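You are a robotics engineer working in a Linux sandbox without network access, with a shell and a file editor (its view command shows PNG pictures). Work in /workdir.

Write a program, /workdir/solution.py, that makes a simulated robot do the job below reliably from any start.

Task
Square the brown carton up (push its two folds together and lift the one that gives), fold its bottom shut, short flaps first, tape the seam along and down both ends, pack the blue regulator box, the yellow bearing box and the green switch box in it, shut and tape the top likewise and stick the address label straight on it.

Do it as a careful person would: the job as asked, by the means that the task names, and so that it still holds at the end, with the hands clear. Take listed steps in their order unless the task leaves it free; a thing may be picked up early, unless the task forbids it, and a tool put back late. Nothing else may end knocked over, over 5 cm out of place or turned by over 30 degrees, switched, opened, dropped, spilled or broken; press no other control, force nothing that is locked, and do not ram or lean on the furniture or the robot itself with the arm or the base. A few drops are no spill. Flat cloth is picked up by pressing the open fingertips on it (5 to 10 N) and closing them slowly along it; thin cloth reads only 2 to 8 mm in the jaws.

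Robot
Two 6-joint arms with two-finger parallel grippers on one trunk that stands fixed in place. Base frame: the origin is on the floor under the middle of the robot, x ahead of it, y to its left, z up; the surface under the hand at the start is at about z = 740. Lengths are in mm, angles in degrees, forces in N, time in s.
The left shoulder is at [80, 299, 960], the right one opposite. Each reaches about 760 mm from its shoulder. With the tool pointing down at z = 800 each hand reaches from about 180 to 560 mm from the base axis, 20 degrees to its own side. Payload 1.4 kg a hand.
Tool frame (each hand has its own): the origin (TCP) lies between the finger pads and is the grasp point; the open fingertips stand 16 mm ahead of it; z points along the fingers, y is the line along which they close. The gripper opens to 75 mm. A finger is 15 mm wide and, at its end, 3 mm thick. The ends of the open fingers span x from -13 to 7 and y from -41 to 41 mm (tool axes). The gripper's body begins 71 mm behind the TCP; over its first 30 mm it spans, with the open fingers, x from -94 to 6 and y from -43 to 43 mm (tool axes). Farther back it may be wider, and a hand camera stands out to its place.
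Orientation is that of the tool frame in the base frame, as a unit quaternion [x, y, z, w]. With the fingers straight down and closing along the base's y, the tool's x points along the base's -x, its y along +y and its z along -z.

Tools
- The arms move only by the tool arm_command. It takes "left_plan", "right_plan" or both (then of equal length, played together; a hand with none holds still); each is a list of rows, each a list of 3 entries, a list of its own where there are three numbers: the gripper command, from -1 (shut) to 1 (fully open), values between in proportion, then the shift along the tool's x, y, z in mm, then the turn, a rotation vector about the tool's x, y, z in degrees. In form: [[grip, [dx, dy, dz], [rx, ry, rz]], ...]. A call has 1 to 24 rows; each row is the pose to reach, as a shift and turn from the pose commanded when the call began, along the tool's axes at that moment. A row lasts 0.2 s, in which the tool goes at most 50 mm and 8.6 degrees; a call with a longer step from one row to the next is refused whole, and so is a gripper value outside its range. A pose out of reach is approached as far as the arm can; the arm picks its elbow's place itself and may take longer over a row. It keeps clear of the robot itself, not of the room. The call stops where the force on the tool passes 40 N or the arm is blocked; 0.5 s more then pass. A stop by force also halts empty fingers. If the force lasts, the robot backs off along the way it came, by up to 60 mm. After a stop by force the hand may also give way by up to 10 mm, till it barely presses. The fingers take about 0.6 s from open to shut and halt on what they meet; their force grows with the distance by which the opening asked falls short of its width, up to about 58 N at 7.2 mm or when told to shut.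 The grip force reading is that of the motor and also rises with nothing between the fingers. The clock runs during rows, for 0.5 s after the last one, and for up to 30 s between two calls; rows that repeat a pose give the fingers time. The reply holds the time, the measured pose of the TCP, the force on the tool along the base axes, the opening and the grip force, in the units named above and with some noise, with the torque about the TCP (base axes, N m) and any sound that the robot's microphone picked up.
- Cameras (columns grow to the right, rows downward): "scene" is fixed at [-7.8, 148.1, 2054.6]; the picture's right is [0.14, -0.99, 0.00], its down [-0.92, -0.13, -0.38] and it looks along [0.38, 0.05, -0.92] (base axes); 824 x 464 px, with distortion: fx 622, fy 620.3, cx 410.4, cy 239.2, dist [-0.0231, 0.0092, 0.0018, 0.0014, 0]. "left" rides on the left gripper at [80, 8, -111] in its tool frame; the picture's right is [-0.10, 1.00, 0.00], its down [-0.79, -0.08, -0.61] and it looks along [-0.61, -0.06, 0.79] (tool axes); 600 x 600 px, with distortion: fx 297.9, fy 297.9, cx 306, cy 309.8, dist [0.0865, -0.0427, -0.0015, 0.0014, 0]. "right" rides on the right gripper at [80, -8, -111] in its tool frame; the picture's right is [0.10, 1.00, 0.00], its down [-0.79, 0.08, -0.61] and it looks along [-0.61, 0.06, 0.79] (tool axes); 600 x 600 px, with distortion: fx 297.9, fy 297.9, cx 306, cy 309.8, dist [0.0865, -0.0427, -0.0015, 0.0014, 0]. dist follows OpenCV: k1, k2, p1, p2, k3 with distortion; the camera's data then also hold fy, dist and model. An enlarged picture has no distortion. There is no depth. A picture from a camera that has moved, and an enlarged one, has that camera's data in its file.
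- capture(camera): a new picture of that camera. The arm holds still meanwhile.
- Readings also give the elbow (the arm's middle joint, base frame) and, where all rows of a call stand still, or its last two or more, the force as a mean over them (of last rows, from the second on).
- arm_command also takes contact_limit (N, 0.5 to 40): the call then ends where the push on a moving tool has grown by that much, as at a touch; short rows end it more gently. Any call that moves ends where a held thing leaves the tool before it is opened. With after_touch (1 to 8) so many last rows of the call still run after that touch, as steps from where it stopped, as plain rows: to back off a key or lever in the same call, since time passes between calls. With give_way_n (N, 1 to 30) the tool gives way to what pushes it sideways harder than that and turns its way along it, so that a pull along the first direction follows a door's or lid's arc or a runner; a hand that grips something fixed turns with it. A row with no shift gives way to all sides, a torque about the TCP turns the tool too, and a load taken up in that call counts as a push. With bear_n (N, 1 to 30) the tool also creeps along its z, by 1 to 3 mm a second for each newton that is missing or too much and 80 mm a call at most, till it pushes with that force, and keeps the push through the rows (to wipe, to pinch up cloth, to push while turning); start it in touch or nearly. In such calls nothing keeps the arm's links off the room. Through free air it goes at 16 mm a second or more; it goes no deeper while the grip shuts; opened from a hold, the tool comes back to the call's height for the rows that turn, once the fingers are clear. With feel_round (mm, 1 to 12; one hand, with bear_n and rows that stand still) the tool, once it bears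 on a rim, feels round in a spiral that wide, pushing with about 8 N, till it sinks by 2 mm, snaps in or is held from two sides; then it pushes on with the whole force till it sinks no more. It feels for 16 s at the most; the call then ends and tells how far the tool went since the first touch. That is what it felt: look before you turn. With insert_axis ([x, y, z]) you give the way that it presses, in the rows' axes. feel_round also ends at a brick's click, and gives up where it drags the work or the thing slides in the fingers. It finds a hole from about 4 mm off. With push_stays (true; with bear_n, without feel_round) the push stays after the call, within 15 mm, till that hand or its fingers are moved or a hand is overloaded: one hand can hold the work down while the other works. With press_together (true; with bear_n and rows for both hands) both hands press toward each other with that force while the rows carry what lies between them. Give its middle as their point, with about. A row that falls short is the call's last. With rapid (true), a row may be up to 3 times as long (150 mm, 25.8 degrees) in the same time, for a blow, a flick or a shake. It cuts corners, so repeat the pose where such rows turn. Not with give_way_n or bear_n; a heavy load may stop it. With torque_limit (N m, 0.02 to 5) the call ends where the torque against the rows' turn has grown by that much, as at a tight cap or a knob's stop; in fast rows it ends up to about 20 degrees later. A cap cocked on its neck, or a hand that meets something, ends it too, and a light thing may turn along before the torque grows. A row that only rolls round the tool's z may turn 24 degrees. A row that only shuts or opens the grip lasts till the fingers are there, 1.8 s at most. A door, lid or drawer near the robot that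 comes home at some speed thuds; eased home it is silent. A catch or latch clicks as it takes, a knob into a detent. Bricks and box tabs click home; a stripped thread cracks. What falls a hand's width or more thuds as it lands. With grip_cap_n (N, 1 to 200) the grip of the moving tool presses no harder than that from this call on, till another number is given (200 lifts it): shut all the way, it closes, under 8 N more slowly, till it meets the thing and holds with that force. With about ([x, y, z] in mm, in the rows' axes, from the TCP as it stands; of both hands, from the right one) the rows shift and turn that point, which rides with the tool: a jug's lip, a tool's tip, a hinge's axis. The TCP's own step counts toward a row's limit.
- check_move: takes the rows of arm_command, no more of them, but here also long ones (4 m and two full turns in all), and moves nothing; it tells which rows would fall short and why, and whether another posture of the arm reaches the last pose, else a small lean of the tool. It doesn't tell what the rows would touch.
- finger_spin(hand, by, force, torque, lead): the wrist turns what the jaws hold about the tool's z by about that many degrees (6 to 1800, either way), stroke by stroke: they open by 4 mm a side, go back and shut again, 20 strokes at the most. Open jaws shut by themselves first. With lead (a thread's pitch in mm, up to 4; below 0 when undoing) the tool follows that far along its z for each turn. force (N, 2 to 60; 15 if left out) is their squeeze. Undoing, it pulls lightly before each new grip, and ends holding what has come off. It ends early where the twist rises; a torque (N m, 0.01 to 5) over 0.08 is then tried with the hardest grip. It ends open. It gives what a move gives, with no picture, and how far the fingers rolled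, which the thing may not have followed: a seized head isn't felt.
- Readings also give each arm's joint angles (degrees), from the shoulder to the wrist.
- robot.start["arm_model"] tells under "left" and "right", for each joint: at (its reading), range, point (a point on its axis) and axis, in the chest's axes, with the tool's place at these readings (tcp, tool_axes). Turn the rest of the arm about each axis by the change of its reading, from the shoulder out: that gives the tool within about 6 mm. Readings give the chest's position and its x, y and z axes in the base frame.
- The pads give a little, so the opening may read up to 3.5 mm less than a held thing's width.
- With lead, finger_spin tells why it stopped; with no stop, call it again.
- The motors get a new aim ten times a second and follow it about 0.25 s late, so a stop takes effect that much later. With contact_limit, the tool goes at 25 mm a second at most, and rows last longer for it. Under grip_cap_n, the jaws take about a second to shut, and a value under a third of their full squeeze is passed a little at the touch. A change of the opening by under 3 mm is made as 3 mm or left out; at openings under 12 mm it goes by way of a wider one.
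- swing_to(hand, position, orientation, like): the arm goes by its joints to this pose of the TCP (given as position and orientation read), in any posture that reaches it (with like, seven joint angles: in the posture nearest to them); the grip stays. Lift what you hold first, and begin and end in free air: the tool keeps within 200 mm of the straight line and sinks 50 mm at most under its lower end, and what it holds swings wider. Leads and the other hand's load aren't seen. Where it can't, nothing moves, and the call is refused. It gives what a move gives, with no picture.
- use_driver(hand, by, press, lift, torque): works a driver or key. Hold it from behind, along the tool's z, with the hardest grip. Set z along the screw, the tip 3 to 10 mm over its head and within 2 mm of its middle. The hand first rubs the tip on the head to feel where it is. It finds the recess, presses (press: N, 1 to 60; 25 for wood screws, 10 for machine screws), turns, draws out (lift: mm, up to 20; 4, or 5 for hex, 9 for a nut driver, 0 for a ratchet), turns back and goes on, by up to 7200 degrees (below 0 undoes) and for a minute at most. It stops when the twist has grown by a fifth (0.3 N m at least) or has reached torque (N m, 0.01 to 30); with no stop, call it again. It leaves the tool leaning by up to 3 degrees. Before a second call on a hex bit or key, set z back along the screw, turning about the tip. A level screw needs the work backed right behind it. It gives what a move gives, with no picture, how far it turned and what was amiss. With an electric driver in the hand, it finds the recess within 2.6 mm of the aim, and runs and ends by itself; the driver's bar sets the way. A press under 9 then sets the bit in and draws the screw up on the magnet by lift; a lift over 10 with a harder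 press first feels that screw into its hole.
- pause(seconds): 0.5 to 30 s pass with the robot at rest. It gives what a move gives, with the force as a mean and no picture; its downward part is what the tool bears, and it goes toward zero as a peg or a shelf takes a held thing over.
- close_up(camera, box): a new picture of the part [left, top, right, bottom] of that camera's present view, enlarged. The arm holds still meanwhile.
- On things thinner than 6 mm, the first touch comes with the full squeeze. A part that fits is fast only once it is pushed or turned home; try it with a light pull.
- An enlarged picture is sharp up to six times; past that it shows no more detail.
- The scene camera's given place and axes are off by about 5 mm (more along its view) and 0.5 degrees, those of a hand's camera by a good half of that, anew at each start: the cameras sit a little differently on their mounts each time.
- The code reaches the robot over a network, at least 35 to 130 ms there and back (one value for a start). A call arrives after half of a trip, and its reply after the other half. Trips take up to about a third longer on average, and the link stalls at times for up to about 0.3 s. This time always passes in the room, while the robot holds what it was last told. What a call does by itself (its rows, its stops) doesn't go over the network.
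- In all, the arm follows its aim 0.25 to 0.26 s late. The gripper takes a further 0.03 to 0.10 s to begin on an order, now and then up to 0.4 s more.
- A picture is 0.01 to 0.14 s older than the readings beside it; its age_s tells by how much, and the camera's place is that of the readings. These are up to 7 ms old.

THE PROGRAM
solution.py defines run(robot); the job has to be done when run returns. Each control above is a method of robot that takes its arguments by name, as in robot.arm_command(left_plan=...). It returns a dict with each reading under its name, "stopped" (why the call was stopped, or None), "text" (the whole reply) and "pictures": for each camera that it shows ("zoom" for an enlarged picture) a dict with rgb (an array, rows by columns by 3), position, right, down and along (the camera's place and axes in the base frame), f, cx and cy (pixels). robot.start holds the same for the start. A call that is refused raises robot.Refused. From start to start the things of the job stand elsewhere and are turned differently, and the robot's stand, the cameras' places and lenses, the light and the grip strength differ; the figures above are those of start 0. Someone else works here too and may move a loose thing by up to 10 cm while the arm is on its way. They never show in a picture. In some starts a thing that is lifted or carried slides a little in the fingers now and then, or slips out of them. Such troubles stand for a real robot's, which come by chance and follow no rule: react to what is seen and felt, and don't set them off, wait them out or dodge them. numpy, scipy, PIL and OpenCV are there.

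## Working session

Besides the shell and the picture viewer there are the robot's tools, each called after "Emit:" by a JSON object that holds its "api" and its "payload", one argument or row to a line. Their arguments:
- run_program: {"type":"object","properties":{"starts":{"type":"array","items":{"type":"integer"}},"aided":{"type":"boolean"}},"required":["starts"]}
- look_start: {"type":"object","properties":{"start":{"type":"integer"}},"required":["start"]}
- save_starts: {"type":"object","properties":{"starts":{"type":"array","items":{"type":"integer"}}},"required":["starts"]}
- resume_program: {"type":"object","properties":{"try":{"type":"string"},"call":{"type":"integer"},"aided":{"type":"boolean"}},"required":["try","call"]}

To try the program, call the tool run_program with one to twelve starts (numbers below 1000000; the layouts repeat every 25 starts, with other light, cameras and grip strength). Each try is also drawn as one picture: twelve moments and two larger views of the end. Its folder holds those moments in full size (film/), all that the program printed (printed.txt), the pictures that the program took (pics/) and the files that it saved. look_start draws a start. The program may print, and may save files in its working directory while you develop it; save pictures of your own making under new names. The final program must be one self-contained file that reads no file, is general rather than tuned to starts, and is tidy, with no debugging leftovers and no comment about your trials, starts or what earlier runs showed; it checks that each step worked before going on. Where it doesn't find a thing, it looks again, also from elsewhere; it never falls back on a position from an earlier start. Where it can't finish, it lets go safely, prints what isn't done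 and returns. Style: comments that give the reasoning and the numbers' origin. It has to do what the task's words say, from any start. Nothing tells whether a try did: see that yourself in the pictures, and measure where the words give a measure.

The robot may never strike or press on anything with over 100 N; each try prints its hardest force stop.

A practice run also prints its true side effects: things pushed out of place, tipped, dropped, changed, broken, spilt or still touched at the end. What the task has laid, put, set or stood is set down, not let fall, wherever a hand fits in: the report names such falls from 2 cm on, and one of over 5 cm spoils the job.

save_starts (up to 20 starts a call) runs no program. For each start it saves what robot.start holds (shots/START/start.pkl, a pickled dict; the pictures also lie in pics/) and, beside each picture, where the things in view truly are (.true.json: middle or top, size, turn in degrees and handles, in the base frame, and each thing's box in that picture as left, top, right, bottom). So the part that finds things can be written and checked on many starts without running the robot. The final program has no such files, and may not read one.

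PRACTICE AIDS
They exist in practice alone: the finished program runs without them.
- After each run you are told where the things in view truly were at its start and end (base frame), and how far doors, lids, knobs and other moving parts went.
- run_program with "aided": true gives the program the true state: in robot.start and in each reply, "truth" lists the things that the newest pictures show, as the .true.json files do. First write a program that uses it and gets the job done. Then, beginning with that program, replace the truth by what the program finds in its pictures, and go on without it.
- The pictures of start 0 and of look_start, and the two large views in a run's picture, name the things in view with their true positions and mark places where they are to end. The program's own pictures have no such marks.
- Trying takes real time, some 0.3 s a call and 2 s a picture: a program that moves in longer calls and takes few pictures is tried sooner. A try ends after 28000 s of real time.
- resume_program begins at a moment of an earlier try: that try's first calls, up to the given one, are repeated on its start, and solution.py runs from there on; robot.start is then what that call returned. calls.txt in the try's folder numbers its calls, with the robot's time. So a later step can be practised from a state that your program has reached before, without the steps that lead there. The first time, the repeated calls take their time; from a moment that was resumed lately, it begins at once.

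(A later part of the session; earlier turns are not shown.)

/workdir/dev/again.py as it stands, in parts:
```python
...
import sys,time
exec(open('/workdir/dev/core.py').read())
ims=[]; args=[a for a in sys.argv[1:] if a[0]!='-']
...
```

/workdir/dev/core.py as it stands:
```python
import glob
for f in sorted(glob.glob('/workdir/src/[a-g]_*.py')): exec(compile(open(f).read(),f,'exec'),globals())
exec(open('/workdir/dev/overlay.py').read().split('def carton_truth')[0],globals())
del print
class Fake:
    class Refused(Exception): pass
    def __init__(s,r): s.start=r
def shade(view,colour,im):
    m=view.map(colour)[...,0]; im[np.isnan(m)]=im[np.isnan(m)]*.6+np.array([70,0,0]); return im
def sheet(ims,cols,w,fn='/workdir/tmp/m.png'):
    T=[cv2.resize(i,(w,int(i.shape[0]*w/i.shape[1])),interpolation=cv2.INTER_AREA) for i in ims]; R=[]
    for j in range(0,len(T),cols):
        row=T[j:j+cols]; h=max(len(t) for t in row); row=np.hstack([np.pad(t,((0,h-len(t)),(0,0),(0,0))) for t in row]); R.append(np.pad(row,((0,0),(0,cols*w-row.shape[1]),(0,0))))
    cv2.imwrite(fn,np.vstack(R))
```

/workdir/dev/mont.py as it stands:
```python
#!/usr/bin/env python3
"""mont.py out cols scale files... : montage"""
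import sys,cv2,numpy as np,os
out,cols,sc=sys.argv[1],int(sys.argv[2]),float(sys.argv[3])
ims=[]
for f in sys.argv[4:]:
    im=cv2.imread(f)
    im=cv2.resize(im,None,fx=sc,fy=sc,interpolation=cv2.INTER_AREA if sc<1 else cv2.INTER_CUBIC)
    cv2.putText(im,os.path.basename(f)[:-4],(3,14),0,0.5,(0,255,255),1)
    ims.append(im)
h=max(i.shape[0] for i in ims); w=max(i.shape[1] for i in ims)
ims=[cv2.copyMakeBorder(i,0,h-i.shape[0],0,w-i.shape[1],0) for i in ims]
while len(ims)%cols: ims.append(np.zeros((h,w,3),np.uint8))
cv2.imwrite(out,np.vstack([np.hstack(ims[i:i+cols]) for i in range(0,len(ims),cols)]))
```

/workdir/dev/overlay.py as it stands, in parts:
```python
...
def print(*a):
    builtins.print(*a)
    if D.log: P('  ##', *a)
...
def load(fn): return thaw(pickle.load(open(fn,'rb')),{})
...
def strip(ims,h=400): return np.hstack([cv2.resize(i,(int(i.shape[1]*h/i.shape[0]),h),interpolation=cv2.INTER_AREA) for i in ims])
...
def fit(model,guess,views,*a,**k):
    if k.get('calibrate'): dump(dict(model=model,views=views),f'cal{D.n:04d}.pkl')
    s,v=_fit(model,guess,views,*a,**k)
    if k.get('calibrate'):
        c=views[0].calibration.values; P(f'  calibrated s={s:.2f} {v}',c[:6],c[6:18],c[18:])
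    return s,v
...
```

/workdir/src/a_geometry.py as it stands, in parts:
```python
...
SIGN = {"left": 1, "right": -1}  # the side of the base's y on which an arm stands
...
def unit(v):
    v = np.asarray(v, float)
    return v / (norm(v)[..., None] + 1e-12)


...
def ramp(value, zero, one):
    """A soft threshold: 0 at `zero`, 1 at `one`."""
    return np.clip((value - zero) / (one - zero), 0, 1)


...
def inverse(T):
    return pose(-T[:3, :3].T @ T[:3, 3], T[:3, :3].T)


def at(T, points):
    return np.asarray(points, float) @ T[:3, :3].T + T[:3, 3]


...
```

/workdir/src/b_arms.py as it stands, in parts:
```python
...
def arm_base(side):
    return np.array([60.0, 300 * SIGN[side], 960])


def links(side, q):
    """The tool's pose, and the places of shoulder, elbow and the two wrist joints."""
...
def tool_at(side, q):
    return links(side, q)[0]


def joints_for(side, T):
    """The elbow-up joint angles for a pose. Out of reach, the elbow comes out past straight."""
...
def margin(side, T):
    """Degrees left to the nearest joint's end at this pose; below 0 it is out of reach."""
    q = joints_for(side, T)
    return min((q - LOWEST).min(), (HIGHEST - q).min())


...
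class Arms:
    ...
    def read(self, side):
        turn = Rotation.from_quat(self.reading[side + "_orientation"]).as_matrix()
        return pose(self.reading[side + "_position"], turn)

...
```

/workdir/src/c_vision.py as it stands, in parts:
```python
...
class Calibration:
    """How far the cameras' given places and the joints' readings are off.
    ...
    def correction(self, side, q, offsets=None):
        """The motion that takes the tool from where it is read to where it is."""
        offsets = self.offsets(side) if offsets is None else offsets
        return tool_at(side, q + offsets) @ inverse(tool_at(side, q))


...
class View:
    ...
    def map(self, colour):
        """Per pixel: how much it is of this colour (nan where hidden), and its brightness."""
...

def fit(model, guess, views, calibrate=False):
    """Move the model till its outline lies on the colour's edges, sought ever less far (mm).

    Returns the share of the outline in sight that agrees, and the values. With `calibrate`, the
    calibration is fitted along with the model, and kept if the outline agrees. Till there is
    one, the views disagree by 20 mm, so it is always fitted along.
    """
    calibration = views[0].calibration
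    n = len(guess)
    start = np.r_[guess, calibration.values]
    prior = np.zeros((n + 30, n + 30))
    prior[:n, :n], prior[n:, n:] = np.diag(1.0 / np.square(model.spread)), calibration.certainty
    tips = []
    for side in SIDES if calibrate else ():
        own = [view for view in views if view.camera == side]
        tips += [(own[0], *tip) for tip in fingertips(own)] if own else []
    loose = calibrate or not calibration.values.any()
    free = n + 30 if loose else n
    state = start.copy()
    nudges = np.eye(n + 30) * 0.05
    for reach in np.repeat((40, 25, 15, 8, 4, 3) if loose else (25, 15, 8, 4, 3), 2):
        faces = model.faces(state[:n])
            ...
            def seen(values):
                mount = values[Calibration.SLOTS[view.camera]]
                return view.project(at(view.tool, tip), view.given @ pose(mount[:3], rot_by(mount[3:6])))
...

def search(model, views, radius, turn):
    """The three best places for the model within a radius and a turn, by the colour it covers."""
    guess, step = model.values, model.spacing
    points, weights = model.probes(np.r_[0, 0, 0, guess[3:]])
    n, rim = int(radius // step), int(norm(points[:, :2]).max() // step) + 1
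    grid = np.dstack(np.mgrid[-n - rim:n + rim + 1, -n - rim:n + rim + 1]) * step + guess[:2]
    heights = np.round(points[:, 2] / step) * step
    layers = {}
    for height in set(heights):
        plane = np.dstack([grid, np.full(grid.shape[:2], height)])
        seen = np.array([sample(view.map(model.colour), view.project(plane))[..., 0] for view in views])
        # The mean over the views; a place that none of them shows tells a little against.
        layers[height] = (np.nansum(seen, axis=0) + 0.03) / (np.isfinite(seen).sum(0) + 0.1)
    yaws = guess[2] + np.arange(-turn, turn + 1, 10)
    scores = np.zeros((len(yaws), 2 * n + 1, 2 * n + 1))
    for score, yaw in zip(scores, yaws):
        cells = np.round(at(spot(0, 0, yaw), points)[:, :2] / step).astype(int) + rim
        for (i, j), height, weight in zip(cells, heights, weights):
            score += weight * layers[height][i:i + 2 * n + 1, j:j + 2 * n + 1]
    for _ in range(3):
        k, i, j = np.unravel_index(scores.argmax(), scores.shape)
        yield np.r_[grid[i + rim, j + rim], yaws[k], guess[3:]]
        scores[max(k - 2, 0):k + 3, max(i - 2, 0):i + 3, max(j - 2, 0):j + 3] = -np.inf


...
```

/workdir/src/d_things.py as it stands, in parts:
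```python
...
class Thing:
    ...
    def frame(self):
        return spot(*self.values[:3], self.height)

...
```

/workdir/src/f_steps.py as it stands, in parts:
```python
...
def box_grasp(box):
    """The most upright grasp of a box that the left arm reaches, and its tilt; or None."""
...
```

View /workdir/tmp/m.png

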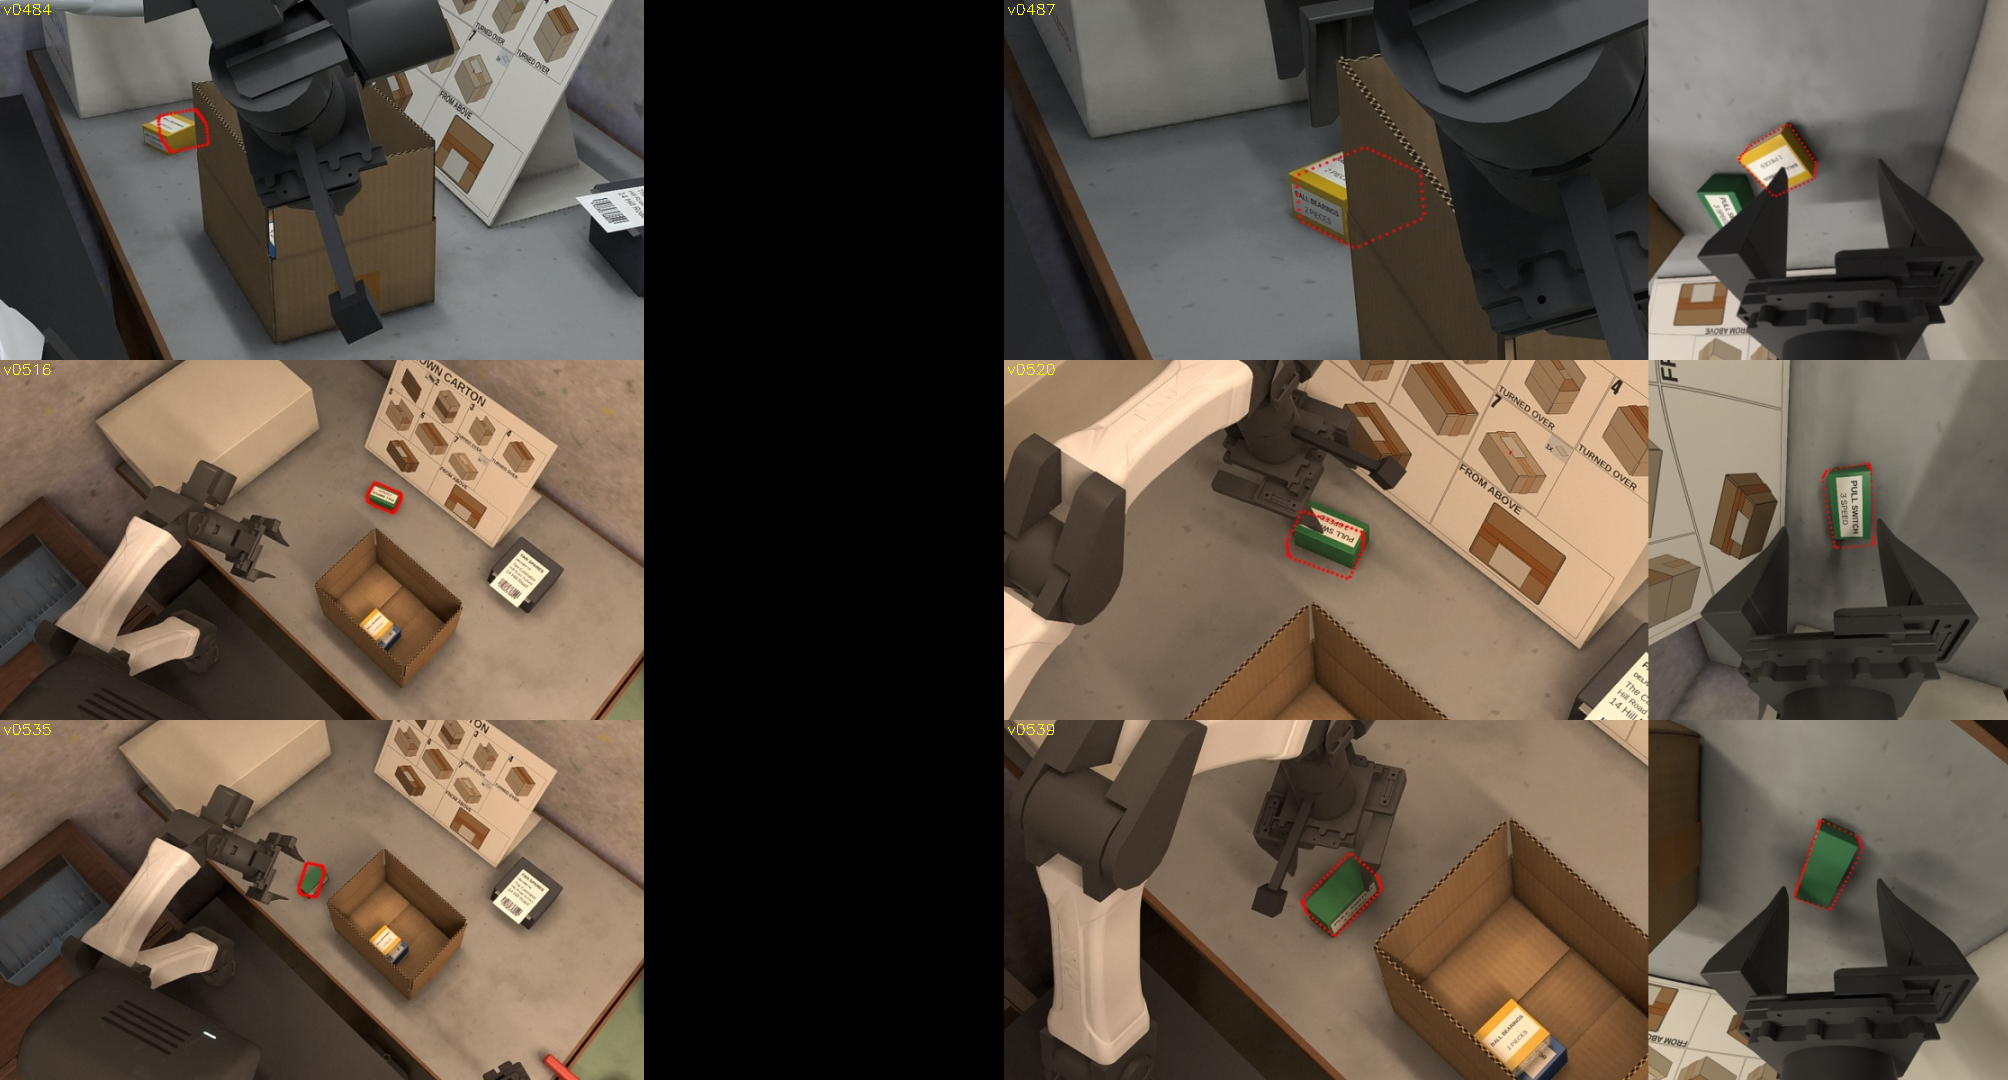

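```bash
cd /workdir && python3 dev/again.py -c -s 077_start9/v0520 077_start13/v0484 077_start13/v0487 077_start2/v0507; awk '/STEP 604/,/STEP 654/' runs/077_start2/log.txt | grep -v 'look:' | sed -E 's/mid\[.*(bbf=9. )?fbf=9. lbf=9. rbf=9.//' | cut -c1-200
```

```text
s/077_start9/v0520.pkl Box 0 0.43 [604.1 313.1 -69.5] 0.6s
/077_start13/v0484.pkl Box 0 0.5 [353.2 465.8  -0.2] 0.3s
/077_start13/v0487.pkl Box 0 0.62 [364.2 410.1  22.1] 0.4s
s/077_start2/v0507.pkl Box 0 0.61 [365.  486.7  42.6] 0.2s
STEP 604 t=1105 [19] fold_short_flaps  #0
  see 608 Carton#0 slr s=0.69 [392.  103.5   0.6  89.    0.8  -3.5   4.1  -6.9] (2.0s) TRUE mid[406.5  97.  792. ] front[320.0, 98.0, 792.0] tilt90 yaw89 in[406.0, 97.0, 748.0] -1 bbf=90 fbf=90 rbf=90
    610 fold_short_flaps:1538 l tip[420 208 972] e[2 3 2] r[ 0 -0  0] F[-1  2  1] o0.0 | r tip[424   2 976] e[ 4 -0  6] r[-0 -1  0] F[-2 -1  2] o0.0
  see 613 Carton#0 slr s=0.73 [390.9 101.6   0.6  88.9   1.3  -4.3   2.7  -4.9] (1.9s) TRUE mid[406.5  97.  792. ] front[320.0, 98.0, 792.0] tilt90 yaw89 in[406.0, 97.0, 748.0] -1 bbf=90 lbf=90 rbf=90
    614 fold_short_flaps:1541 l tip[420 206 929] e[13 -3 28] r[-3 -7 -2] F[-0 -1  7] o0.0 | r tip[422   3 930] e[24 11 49] r[  5 -10   0] F[ 0 -0  6] o0.0
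     !! 616 the left forearm leant on something, up to 6 N
    617 fold_short_flaps:1544 l tip[402 165 765] e[  8 -23  15] r[-5 -2 -2] F[-4 -2  4] o0.0 | r tip[402  31 756] e[11 31 23] r[ 6 -3  2] F[-2  2  4] o0.0
    618 fold_short_flaps:1545 l tip[414 134 950] e[-0 -0 -6] r[ 1  1 -0] F[-0 -1 -2] o0.0 | r tip[418  75 955] e[ 0  2 -2] r[-0  0  1] F[ 2  2 -2] o0.0
STEP 619 t=1144 [19] fold_short_flaps  #1
  see 623 Carton#1 slr s=0.68 [380.3  98.6  -0.1  89.2  -1.2  -2.9  17.7  -5.2] (3.6s) TRUE mid[393.   92.5 792. ] front[306.0, 93.0, 792.0] tilt90 yaw90 in[393.0, 92.0, 748.0] 0 bbf=90 fbf=90 rbf=90 
    625 fold_short_flaps:1538 l tip[409 201 972] e[2 2 2] r[ 0 -1  0] F[0 0 1] o0.0 | r tip[410  -3 975] e[ 2 -0  5] r[ 0 -1 -0] F[2 1 1] o0.0
  see 628 Carton#0 slr s=0.73 [379.8  96.7   0.2  89.2  -1.4  -2.8  17.5  -3. ] (1.9s) TRUE mid[393.   92.5 792. ] front[306.0, 93.0, 792.0] tilt90 yaw90 in[393.0, 92.0, 748.0] 0 bbf=90 lbf=90 rbf=90 
    629 fold_short_flaps:1541 l tip[397 204 904] e[ 0 -0  3] r[-1 -0 -0] F[-4 -2  0] o0.0 | r tip[388 -13 886] e[3 1 6] r[ 1 -1  0] F[-1  0  1] o0.0
    632 fold_short_flaps:1544 l tip[389 167 763] e[  6 -17  13] r[-4 -2 -1] F[-3 -2  6] o0.0 | r tip[391  28 762] e[13 33 28] r[ 7 -4  2] F[-3  2  7] o0.0
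    633 fold_short_flaps:1545 l tip[402 128 950] e[-1 -1 -7] r[ 1  1 -0] F[ 0 -2 -3] o0.0 | r tip[405  69 951] e[-1  1 -6] r[-0  0  0] F[ 2  2 -2] o0.0
STEP 634 t=1186 [19] fold_short_flaps  #2
  see 638 Carton#1 slr s=0.64 [380.4  98.9  -0.1  89.1  -1.1  -3.   18.6  -5.3] (3.6s) TRUE mid[393.   92.5 792. ] front[306.0, 93.0, 792.0] tilt90 yaw90 in[393.0, 92.0, 748.0] 0 bbf=90 fbf=90 rbf=90 
    640 fold_short_flaps:1538 l tip[409 201 972] e[1 2 2] r[ 1 -1  0] F[0 1 2] o0.0 | r tip[410  -3 976] e[ 2 -1  6] r[ 0 -0  0] F[ 1 -0  2] o0.0
  see 643 Carton#0 slr s=0.71 [379.3  96.9   0.3  89.1  -1.   -3.   17.5  -3.3] (2.0s) TRUE mid[393.   92.5 792. ] front[306.0, 93.0, 792.0] tilt90 yaw90 in[393.0, 92.0, 748.0] 0 bbf=90 lbf=90 rbf=90 
    644 fold_short_flaps:1541 l tip[400 204 906] e[3 0 5] r[-0 -1  0] F[-0  1  1] o0.0 | r tip[388 -13 885] e[3 1 6] r[ 0 -1 -0] F[ 1 -0 -0] o0.0
    647 fold_short_flaps:1544 l tip[389 167 764] e[  6 -17  13] r[-4 -2 -1] F[-4 -2  6] o0.0 | r tip[391  28 761] e[12 33 27] r[ 7 -4  2] F[-3  2  6] o0.0
    648 fold_short_flaps:1545 l tip[403 129 951] e[-0 -0 -5] r[0 1 0] F[6 1 0] o0.0 | r tip[405  70 952] e[-1  2 -5] r[-0 -0  0] F[ 2  1 -0] o0.0
STEP 649 t=1229 [19] fold_short_flaps  #3
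  see 653 Carton#0 slr s=0.62 [375.7 100.5  -0.   88.2   3.2  -7.1  88.   88. ] (3.4s) TRUE mid[393.   92.5 792. ] front[306.0, 93.0, 792.0] tilt90 yaw90 in[393.0, 92.0, 748.0] 0 bbf=90 fbf=90 rbf=90 
STEP 654 t=1239 [20] place [440, -30, 10] #0
```

View /workdir/tmp/m.png

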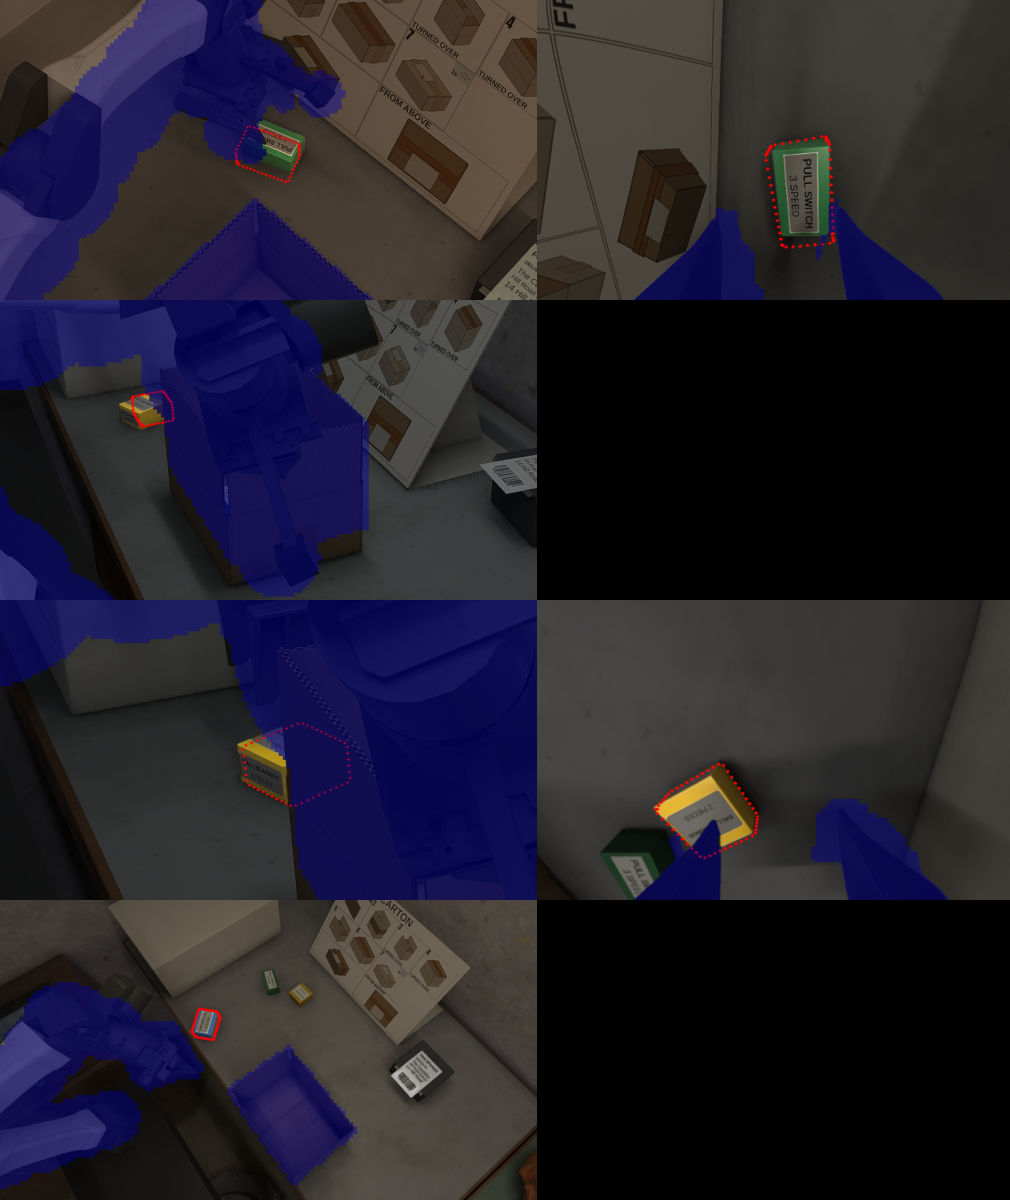

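```bash
cd /workdir && cat > tmp/t.py <<'EOF'
exec(open('dev/core.py').read())
d=load('runs/077_start9/v0520.pkl'); m=d['models'][0]; print(m.values)
g,t=box_grasp(m); T=m.frame@g; print(t,T.round(2).tolist(),margin('left',T),joints_for('left',T))
for w in d['views']:
    print(w.camera,fit(m,m.values,[w]))
    if w.camera=='left': H=w.calibration.correction('left',w.joints)@w.tool; print(H.round(2).tolist(),w.joints,[at(H,(0,s*38,16)) for s in (1,-1)])
print(d['views'][0].calibration.values)
EOF
python3 tmp/t.py; python3 dev/again.py -s 077_start2/v0608 077_start2/v0623 077_start2/v0653;  grep -E 'see (623|653|658|670)' runs/077_start2/log.txt | sed 's/TRUE.*fbf=90//'; ls runs/077_start9/film
```

```text
[618.2 317.5 -73.3]
5 [[0.28, -0.95, 0.11, 618.17], [-0.96, -0.29, -0.06, 317.51], [0.09, -0.09, -0.99, 762.0], [0.0, 0.0, 0.0, 1.0]] 14.375378115016552 [-7.5 74.9 36.1 63.2 85.9 99.1]
scene (np.float64(0.875), array([617.4, 316.8, -72.4]))
left (np.float64(0.6744186046511628), array([603. , 314.1, -69.6]))
[[0.28, -0.96, 0.08, 613.94], [-0.96, -0.28, -0.07, 317.93], [0.09, -0.06, -0.99, 809.61], [0.0, 0.0, 0.0, 1.0]] [-7.9 76.7 22.7 79.9 84.5 97.7] [array([578.9, 306. , 791.4]), array([651.7, 327.5, 796. ])]
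[  8.7   2.9 -13.1  -0.   -0.2   0.4   1.2   1.6   0.7  -0.   -0.   -0.1   0.1  -1.3   1.4  -3.7   0.8   1.1   2.4  -0.5   3.7  -0.4  -0.1   0.6  -2.2  -0.1  -0.1  -1.8  -4.3   0.4]
s/077_start2/v0608.pkl Carton 0 0.69 [392.  103.5   0.6  89.    0.8  -3.5   4.1  -6.9] 1.7s
s/077_start2/v0623.pkl Carton 1 0.68 [380.3  98.6  -0.1  89.2  -1.2  -2.9  17.7  -5.2] 3.2s
s/077_start2/v0653.pkl Carton 0 0.62 [375.7 100.5  -0.   88.2   3.2  -7.1  88.   88. ] 3.0s
  see 623 Carton#1 slr s=0.68 [380.3  98.6  -0.1  89.2  -1.2  -2.9  17.7  -5.2] (3.6s)  rbf=90 ltf=93 rtf=91 bw=90 lw=90 rw=90
  see 653 Carton#0 slr s=0.62 [375.7 100.5  -0.   88.2   3.2  -7.1  88.   88. ] (3.4s)  rbf=90 ltf=94 rtf=93 bw=90 lw=90 rw=90
  see 670 Carton#0 slr s=0.86 [446.9 -29.    9.3  90.   -0.3  -0.9  88.   88. ] (1.0s)  lbf=90 rbf=90 ltf=94 rtf=93 lw=90 rw=90
00_0s.png
01_41s.png
02_80s.png
03_128s.png
04_185s.png
05_268s.png
06_338s.png
07_467s.png
08_617s.png
09_730s.png
10_854s.png
11_985s.png
```

View /workdir/tmp/m.png

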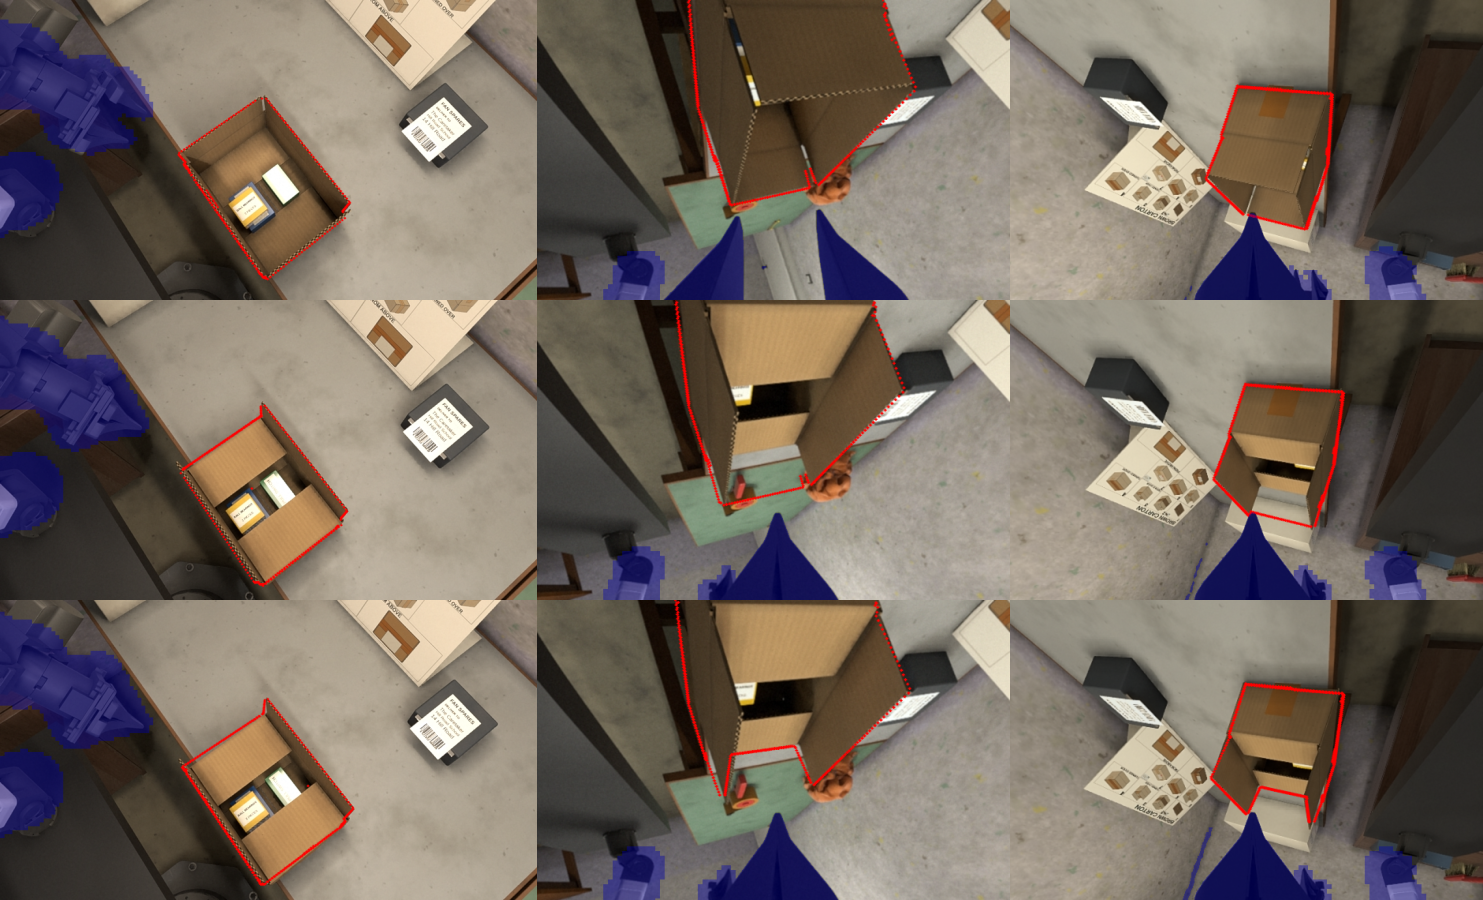

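```bash
cd /workdir && grep -hE 'GUN' runs/077_start*/log.txt | cut -c16-; awk '/STEP 826/,/STEP 880/' runs/077_start2/log.txt | grep -E 'roller \[|!!|colour|see' | sed 's/TRUE.*//' | tr -s ' ' | tr '\n' ';' | cut -c1-1500; echo; awk '/STEP 944/,0' runs/077_start2/log.txt | sed -E 's/(bbf|fbf|lbf|rbf|btf|ftf|ltf|rtf|bw|lw|rw)=9.//g' | cut -c1-190; ls runs/077_start2/v09[5-9]*.jpg runs/077_start2/v087*.jpg;  python3 dev/mont.py tmp/m.png 1 0.9 runs/077_start2/v0879.jpg runs/077_start2/stop.jpg
```

```text
 GUN true [   0.2 -213.3  103.5] yaw 5 read [   6.1 -211.5  108.3] 
 GUN true [  1.   65.2 157.5] yaw -174 read [  6.2  61.7 161.8] 
 GUN true [  -0.6 -215.4  104.5] yaw 3 read [   5.6 -211.5  108.3] 
 GUN true [  1.4  62.6 157.5] yaw -173 read [  5.3  60.9 161.1] 
 GUN true [  -0.4 -214.2  102.5] yaw 7 read [   5.1 -212.4  105.7] 
 GUN true [ -2.2  68.9 157.5] yaw -178 read [  4.8  62.7 162.4] 
 GUN true [   3.5 -214.4  102.5] yaw 6 read [   6.7 -213.3  106.1] 
 GUN true [  1.4  69.6 158.5] yaw -176 read [  5.6  61.9 162.4] 
 GUN true [   3.1 -213.2  104. ] yaw 6 read [   5.3 -212.2  108. ] old
 GUN true [ -0.7  67.9 157. ] yaw -178 read [  5.6  61.3 162.3] old
 GUN true [  11.1 -209.9  103. ] yaw 2 read [   4.7 -213.8  109.3] old
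 GUN true [ -7.9  72.6 157. ] yaw -159 read [  7.1  62.7 164.3] old
 GUN true [  11.1 -209.9  106. ] yaw 10 read [   6.  -212.5  109.1] old
 GUN true [-11.2  71.4 157. ] yaw -175 read [  5.8  61.2 161.3] old
 GUN true [   0.9 -214.6  103.5] yaw 2 read [   4.5 -217.6  105.6] 
 GUN true [  2.1  69.1 157.5] yaw -161 read [  5.7  62.5 164.7] 
 GUN true [   1.3 -214.8  102.5] yaw -2 read [   4.5 -218.6  105.2] 
 GUN true [  1.7  70.6 157.5] yaw -152 read [  5.4  62.8 164.8] 
 see 827 Gun#0 s s=0.00 [ 430.1 -466.9 -89.9] (0.4s) ; see 830 Gun#0 sr s=0.64 [ 433.2 -470.8 -90.3] (0.9s) ; see 834 Carton#0 slr s=0.78 [421.2 -50.5 18. 90.4 89.6 89.7 90. 90. ] (0.6s) ; see 838 Carton#0 slr s=0.74 [422.6 -54.4 18.2 91. 89.5 89.6 90. 90. ] (1.9s) ; see 845 Carton#0 sr s=0.76 [419.6 -47.6 18.3 91.2 90. 90. 90. 90. ] (0.5s) ; see 848 Gun#0 sr s=0.86 [ 431.1 -465.7 -89.7] (0.4s) ; roller [ 9.9 -178.7 23.4]; roller [ 11.5 -164.3 -56.7]; !! 856 heard: rip; roller [ 8.1 -135.5 -61.9]; !! 857 heard: rip, snap, rip; roller [ 3.5 -134.4 -18.2]; !! 859 heard: rip; roller [ 4. -135. -12.3]; roller [ 4.6 -135.7 -6.4]; roller [ 6.2 -136.3 1.7]; roller [ 7.8 -130.4 11.8]; !! 863 heard: rip, rip; roller [ 9. -46.5 15.9]; roller [ 8.7 -46. 16. ]; roller [ 8.5 -45.8 15.9]; !! 866 heard: rip, rip, rip; roller [ 9.5 100.3 18.9]; !! 868 heard: snap; roller [ 3.2 140.1 -10.4]; roller [13.1 2. 77.6]; see 879 Carton#1 slr s=0.83 [421.3 -51.4 18. 90.2 89.5 89.6 90. 90. ] (1.1s) ; colour tape 0.66; colour tape 0.96; colour tape 1.0;

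STEP 944 t=1770 [24] place [405, 190, 0] #1
    946 look:1075 l tip[ 287  253 1026] e[ 1  2 -3] r[0 0 1] F[ 0  1 -1] o0.0 | r tip[ 289 -251 1029] e[ 3 -1  0] r[-0  0  0] F[ 3 -1  2] o0.0
  see 949 Carton#0 slr s=0.77 [401.6 185.7  -1.   90.9  89.8  89.8  90.   90. ] (1.1s) TRUE mid[414.  183.5 792. ] front[501.0, 182.0, 792.0] tilt90 yaw-91 in[414.0, 184.0, 748.0] -1        
STEP 950 t=1780 [25] peel_label  #0
  see 953 Label#0 slr s=0.87 [729.   -2.6   0.7] (0.4s) TRUE [740.0, -10.0, 815.0] yaw-90 tilt0
    955 peel_label:1791 r tip[625  -8 874] e[ 1 -1  2] r[-1  1  0] F[-5 -3  3] o30.0
  see 958 Label#0 slr s=0.63 [730.2  -4.2   0.5] (0.5s) TRUE [740.0, -10.0, 815.0] yaw-90 tilt0
    959 peel_label:1793 r tip[651  -2 836] e[ 4  5 18] r[ 2 -2  0] F[-5 -4  5] o30.0
    960 peel_label:1793 r tip[648 -10 812] e[ 4  1 13] r[ 1 -1 -0] F[0 1 2] o30.0
    961 peel_label:1794 r tip[688  -5 826] e[0 2 9] r[ 1 -0  0] F[-8 -5  4] o30.0
    962 peel_label:1794 r tip[688  -6 813] e[-0  2  5] r[ 0  0 -0] F[ 1  1 -0] o30.0
    963 peel_label:1795 r tip[690  -5 826] e[ 3  3 17] r[ 1 -2 -0] F[-3 -1  3] o0.2
    965 peel_label:1797 r tip[556  -8 899] e[ 1  0 -3] r[-0  0  0] F[ 2  0 -2] o0.0
STEP 966 t=1806 [25] peel_label  #1
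    968 peel_label:1785 r tip[ 289 -251 1027] e[ 2 -0 -2] r[-0  1 -0] F[ 2  0 -1] o0.0
    colour pale 0.28
STEP 971 t=1818 [26] stick_label  #0
    973 stick_label:1819 r tip[360 178 951] e[-2 -2  3] r[0 0 0] F[-3 -4  1] o0.0
  see 975 Carton#0 sl s=0.77 [367.5 192.7 -19.1  90.7  89.8  89.5  90.   90. ] (0.9s) TRUE mid[377. 191. 792.] front[459.0, 162.0, 792.0] tilt90 yaw-109 in[377.0, 191.0, 748.0] -19       
  ## stick_label: the carton has been moved
STOPPED
runs/077_start2/v0879.jpg
runs/077_start2/v0953.jpg
runs/077_start2/v0958.jpg
runs/077_start2/v0975.jpg
```

View /workdir/tmp/m.png

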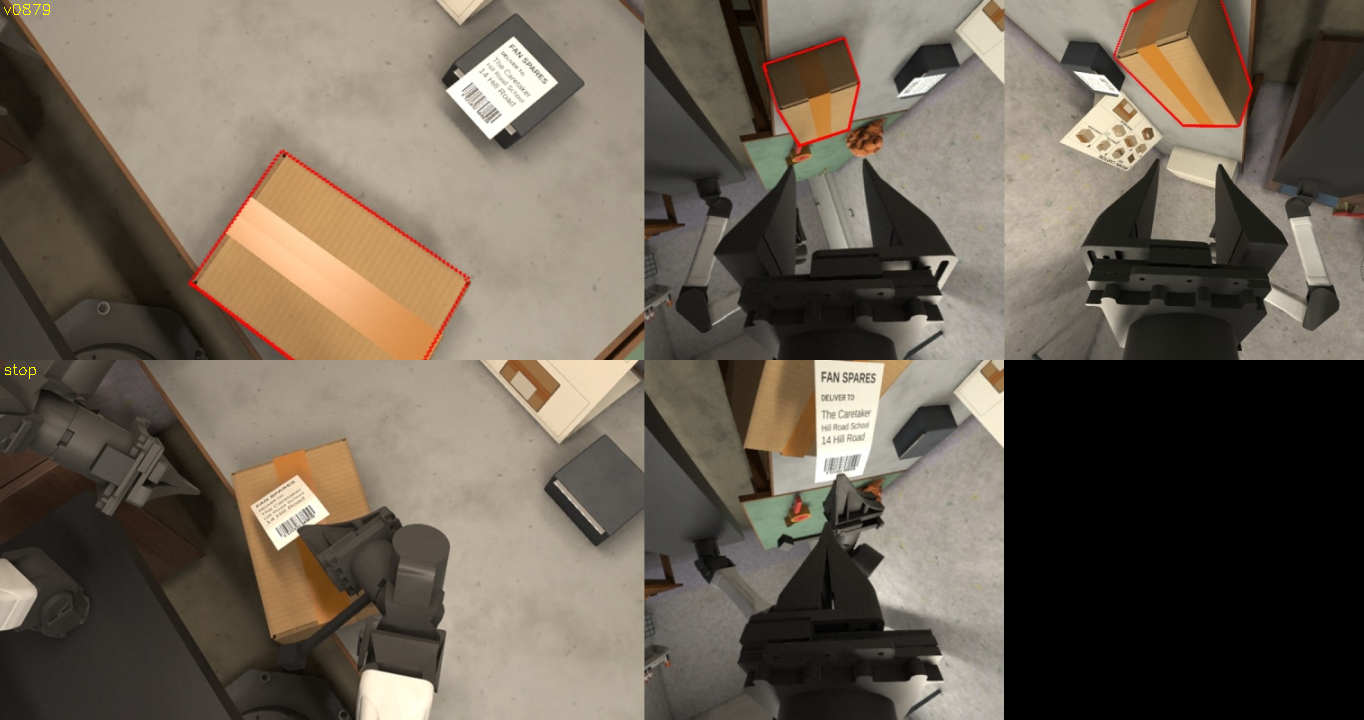

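```bash
cd /workdir
cat > tmp/sag.py <<'EOF'
import sys
exec(open('/workdir/dev/core.py').read())
def grav(side,q):
    T,p=links(side,q); n=np.cross(Z,unit((p[0]-arm_base(side))))
    loads=[(p[1],8),(p[2],8),(at(T,(-44,0,-100)),10)]
    t=[sum(np.cross(c-p[j],-w*Z)@n for c,w in loads[min(j,2):])/1000 for j in range(3)]
    ax=np.cross(n,unit(p[3]-p[2]))*-SIGN[side]
    return np.array([0,*t,np.cross(loads[2][0]-p[3],-10*Z)@ax/1000,0])
Calibration.SLOTS={"scene":np.arange(6),"left":np.r_[6:18,30:34],"right":np.r_[18:34]}
Calibration.SPREAD=np.r_[Calibration.SPREAD,.3,.3,2,2]
def correction(self,side,q,o=None):
    o=self.values[self.SLOTS[side][6:]] if o is None else o
    return tool_at(side,q+o[:6]+np.r_[0,o[6:],0]*grav(side,q))@inverse(tool_at(side,q))
Calibration.correction=correction
src=open('/workdir/src/c_vision.py').read(); exec(src[src.index('def fit('):src.index('def search(')].replace('30','34').replace('tips = []','tips = []; TIPS=calibrate==1').replace('SIDES if calibrate else','SIDES if TIPS else'))
run=sys.argv[1]; cal=Calibration.__new__(Calibration); cal.values=np.zeros(34); cal.certainty=np.diag(1/Calibration.SPREAD**2); cal.grey={}
if len(sys.argv)>2: cal.certainty[30:,30:]=np.eye(4)*1e8; cal.values[30:]=eval(sys.argv[2])
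for f in sorted(glob.glob(f'/workdir/runs/{run}/cal*.pkl')):
    d=load(f); cal.grey=d['views'][0].calibration.grey
    for w in d['views']: w.calibration=cal
    s,v=fit(d['model'],d['model'].values,d['views'],1)
print(run,'cal',round(s,2),cal.values[30:].round(2).tolist(),np.sqrt(np.diag(np.linalg.inv(cal.certainty)))[30:].round(2).tolist())
log=open(f'/workdir/runs/{run}/log.txt').read(); seen=[]; S=[]
for m in re.finditer(r'see (\d+) \w+(?:\(lying\))?#(\d) (\w+) s=(\S+) \[(.*?)\]',log):
    if float(m[4])<.72 or len(m[3])<2: continue
    d=load(f'/workdir/runs/{run}/v{int(m[1]):04d}.pkl'); key=np.concatenate([w.joints for w in d['views'][1:]]); mod=d['models'][int(m[2])]
    if any(len(k)==len(key) and abs(k-key).max()<8 for k in seen) or int(m[1])<110: continue
    seen.append(key)
    for w in d['views']: w.calibration=cal
    s,v=fit(mod,np.array(m[5].split(),float),d['views'],2); S.append((s,float(m[4])))
print(run,len(S),np.mean(S,0).round(3).tolist(),cal.values[30:].round(2).tolist(),np.sqrt(np.diag(np.linalg.inv(cal.certainty)))[30:].round(2).tolist(),cal.values[:3],cal.values[12:18],cal.values[24:30])
EOF
time (python3 tmp/sag.py 077_start2 & python3 tmp/sag.py 077_start9; wait; python3 tmp/sag.py 077_start13 & python3 tmp/sag.py 073_start16; wait)
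```

```text
077_start9 cal 0.94 [0.08, 0.11, 0.26, -0.37] [0.03, 0.1, 0.21, 0.23]
077_start9 19 [0.918, 0.892] [0.1, 0.08, 0.28, -0.22] [0.02, 0.06, 0.14, 0.15] [  9.4  -6.6 -17.9] [ 0.2 -1.9  1.1 -3.9  1.1  1.1] [-2.  -0.8 -0.3 -2.1 -4.2  0.3]
077_start2 cal 0.88 [0.05, 0.19, 0.24, -0.42] [0.03, 0.1, 0.23, 0.24]
077_start2 28 [0.873, 0.835] [0.05, 0.1, 0.38, -0.21] [0.01, 0.05, 0.12, 0.15] [-5.7  2.5 -5.2] [-1.5 -0.7  0.5  1.7 -2.  -2. ] [ 0.4 -1.2  0.5 -0.3 -0.7  0.4]
077_start13 cal 0.96 [0.02, 0.1, 0.13, -0.92] [0.03, 0.1, 0.22, 0.22]
077_start13 17 [0.872, 0.826] [0.04, 0.07, 0.29, -0.66] [0.02, 0.06, 0.14, 0.16] [-13.3  15.5  -2.5] [ 0.7 -0.6  0.4  0.3 -0.2  2.1] [-1.8 -0.9  0.9  2.  -1.9  0.1]
073_start16 cal 0.89 [0.04, 0.19, 0.09, -0.43] [0.03, 0.1, 0.22, 0.23]
073_start16 18 [0.862, 0.842] [0.02, 0.14, 0.22, -0.38] [0.01, 0.06, 0.14, 0.16] [-8.7  2.9 -5.9] [-1.2 -0.6  0.4  1.3  1.1 -2.2] [ 1.5 -1.5  0.6 -2.8 -0.8  0.5]
real	1m59.571s
user	3m23.193s
sys	0m4.164s
```

```bash
cd /workdir && cat > tmp/t.py <<'EOF'
exec(open('dev/core.py').read())
ims=[]
for f in ['077_start2/v0623','077_start17/v0246','077_start9/v0515','077_start13/v0483']:
    d=load(f'runs/{f}.pkl'); row=[]
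    for w in d['views'][:3]:
        grey=w.calibration.grey[w.camera].astype(np.float32); even=(cv2.GaussianBlur(w.rgb.astype(np.float32),(0,0),.7)+4)/grey
        r,g,b=cv2.split(np.log(even)); a=r-b; bb=cv2.GaussianBlur(g-(r+b)/2,(0,0),1)
        m=np.nan_to_num(w.map('board')[...,0]); wood=ramp(a,.15,.3)*ramp(bb-.11*a,-.03,-.06)
        im=w.rgb[...,::-1]*.35; im[...,1]+=m*150; im[...,2]+=wood*150; im=np.clip(im,0,255).astype(np.uint8)
        row.append(im[:330] if w.camera!='scene' else im)
    ims.append(strip(row,260))
W=max(i.shape[1] for i in ims); cv2.imwrite('/workdir/tmp/m.png',np.vstack([np.pad(i,((0,0),(0,W-i.shape[1]),(0,0))) for i in ims]))
EOF
python3 tmp/t.py
```

```text
(no output)
```

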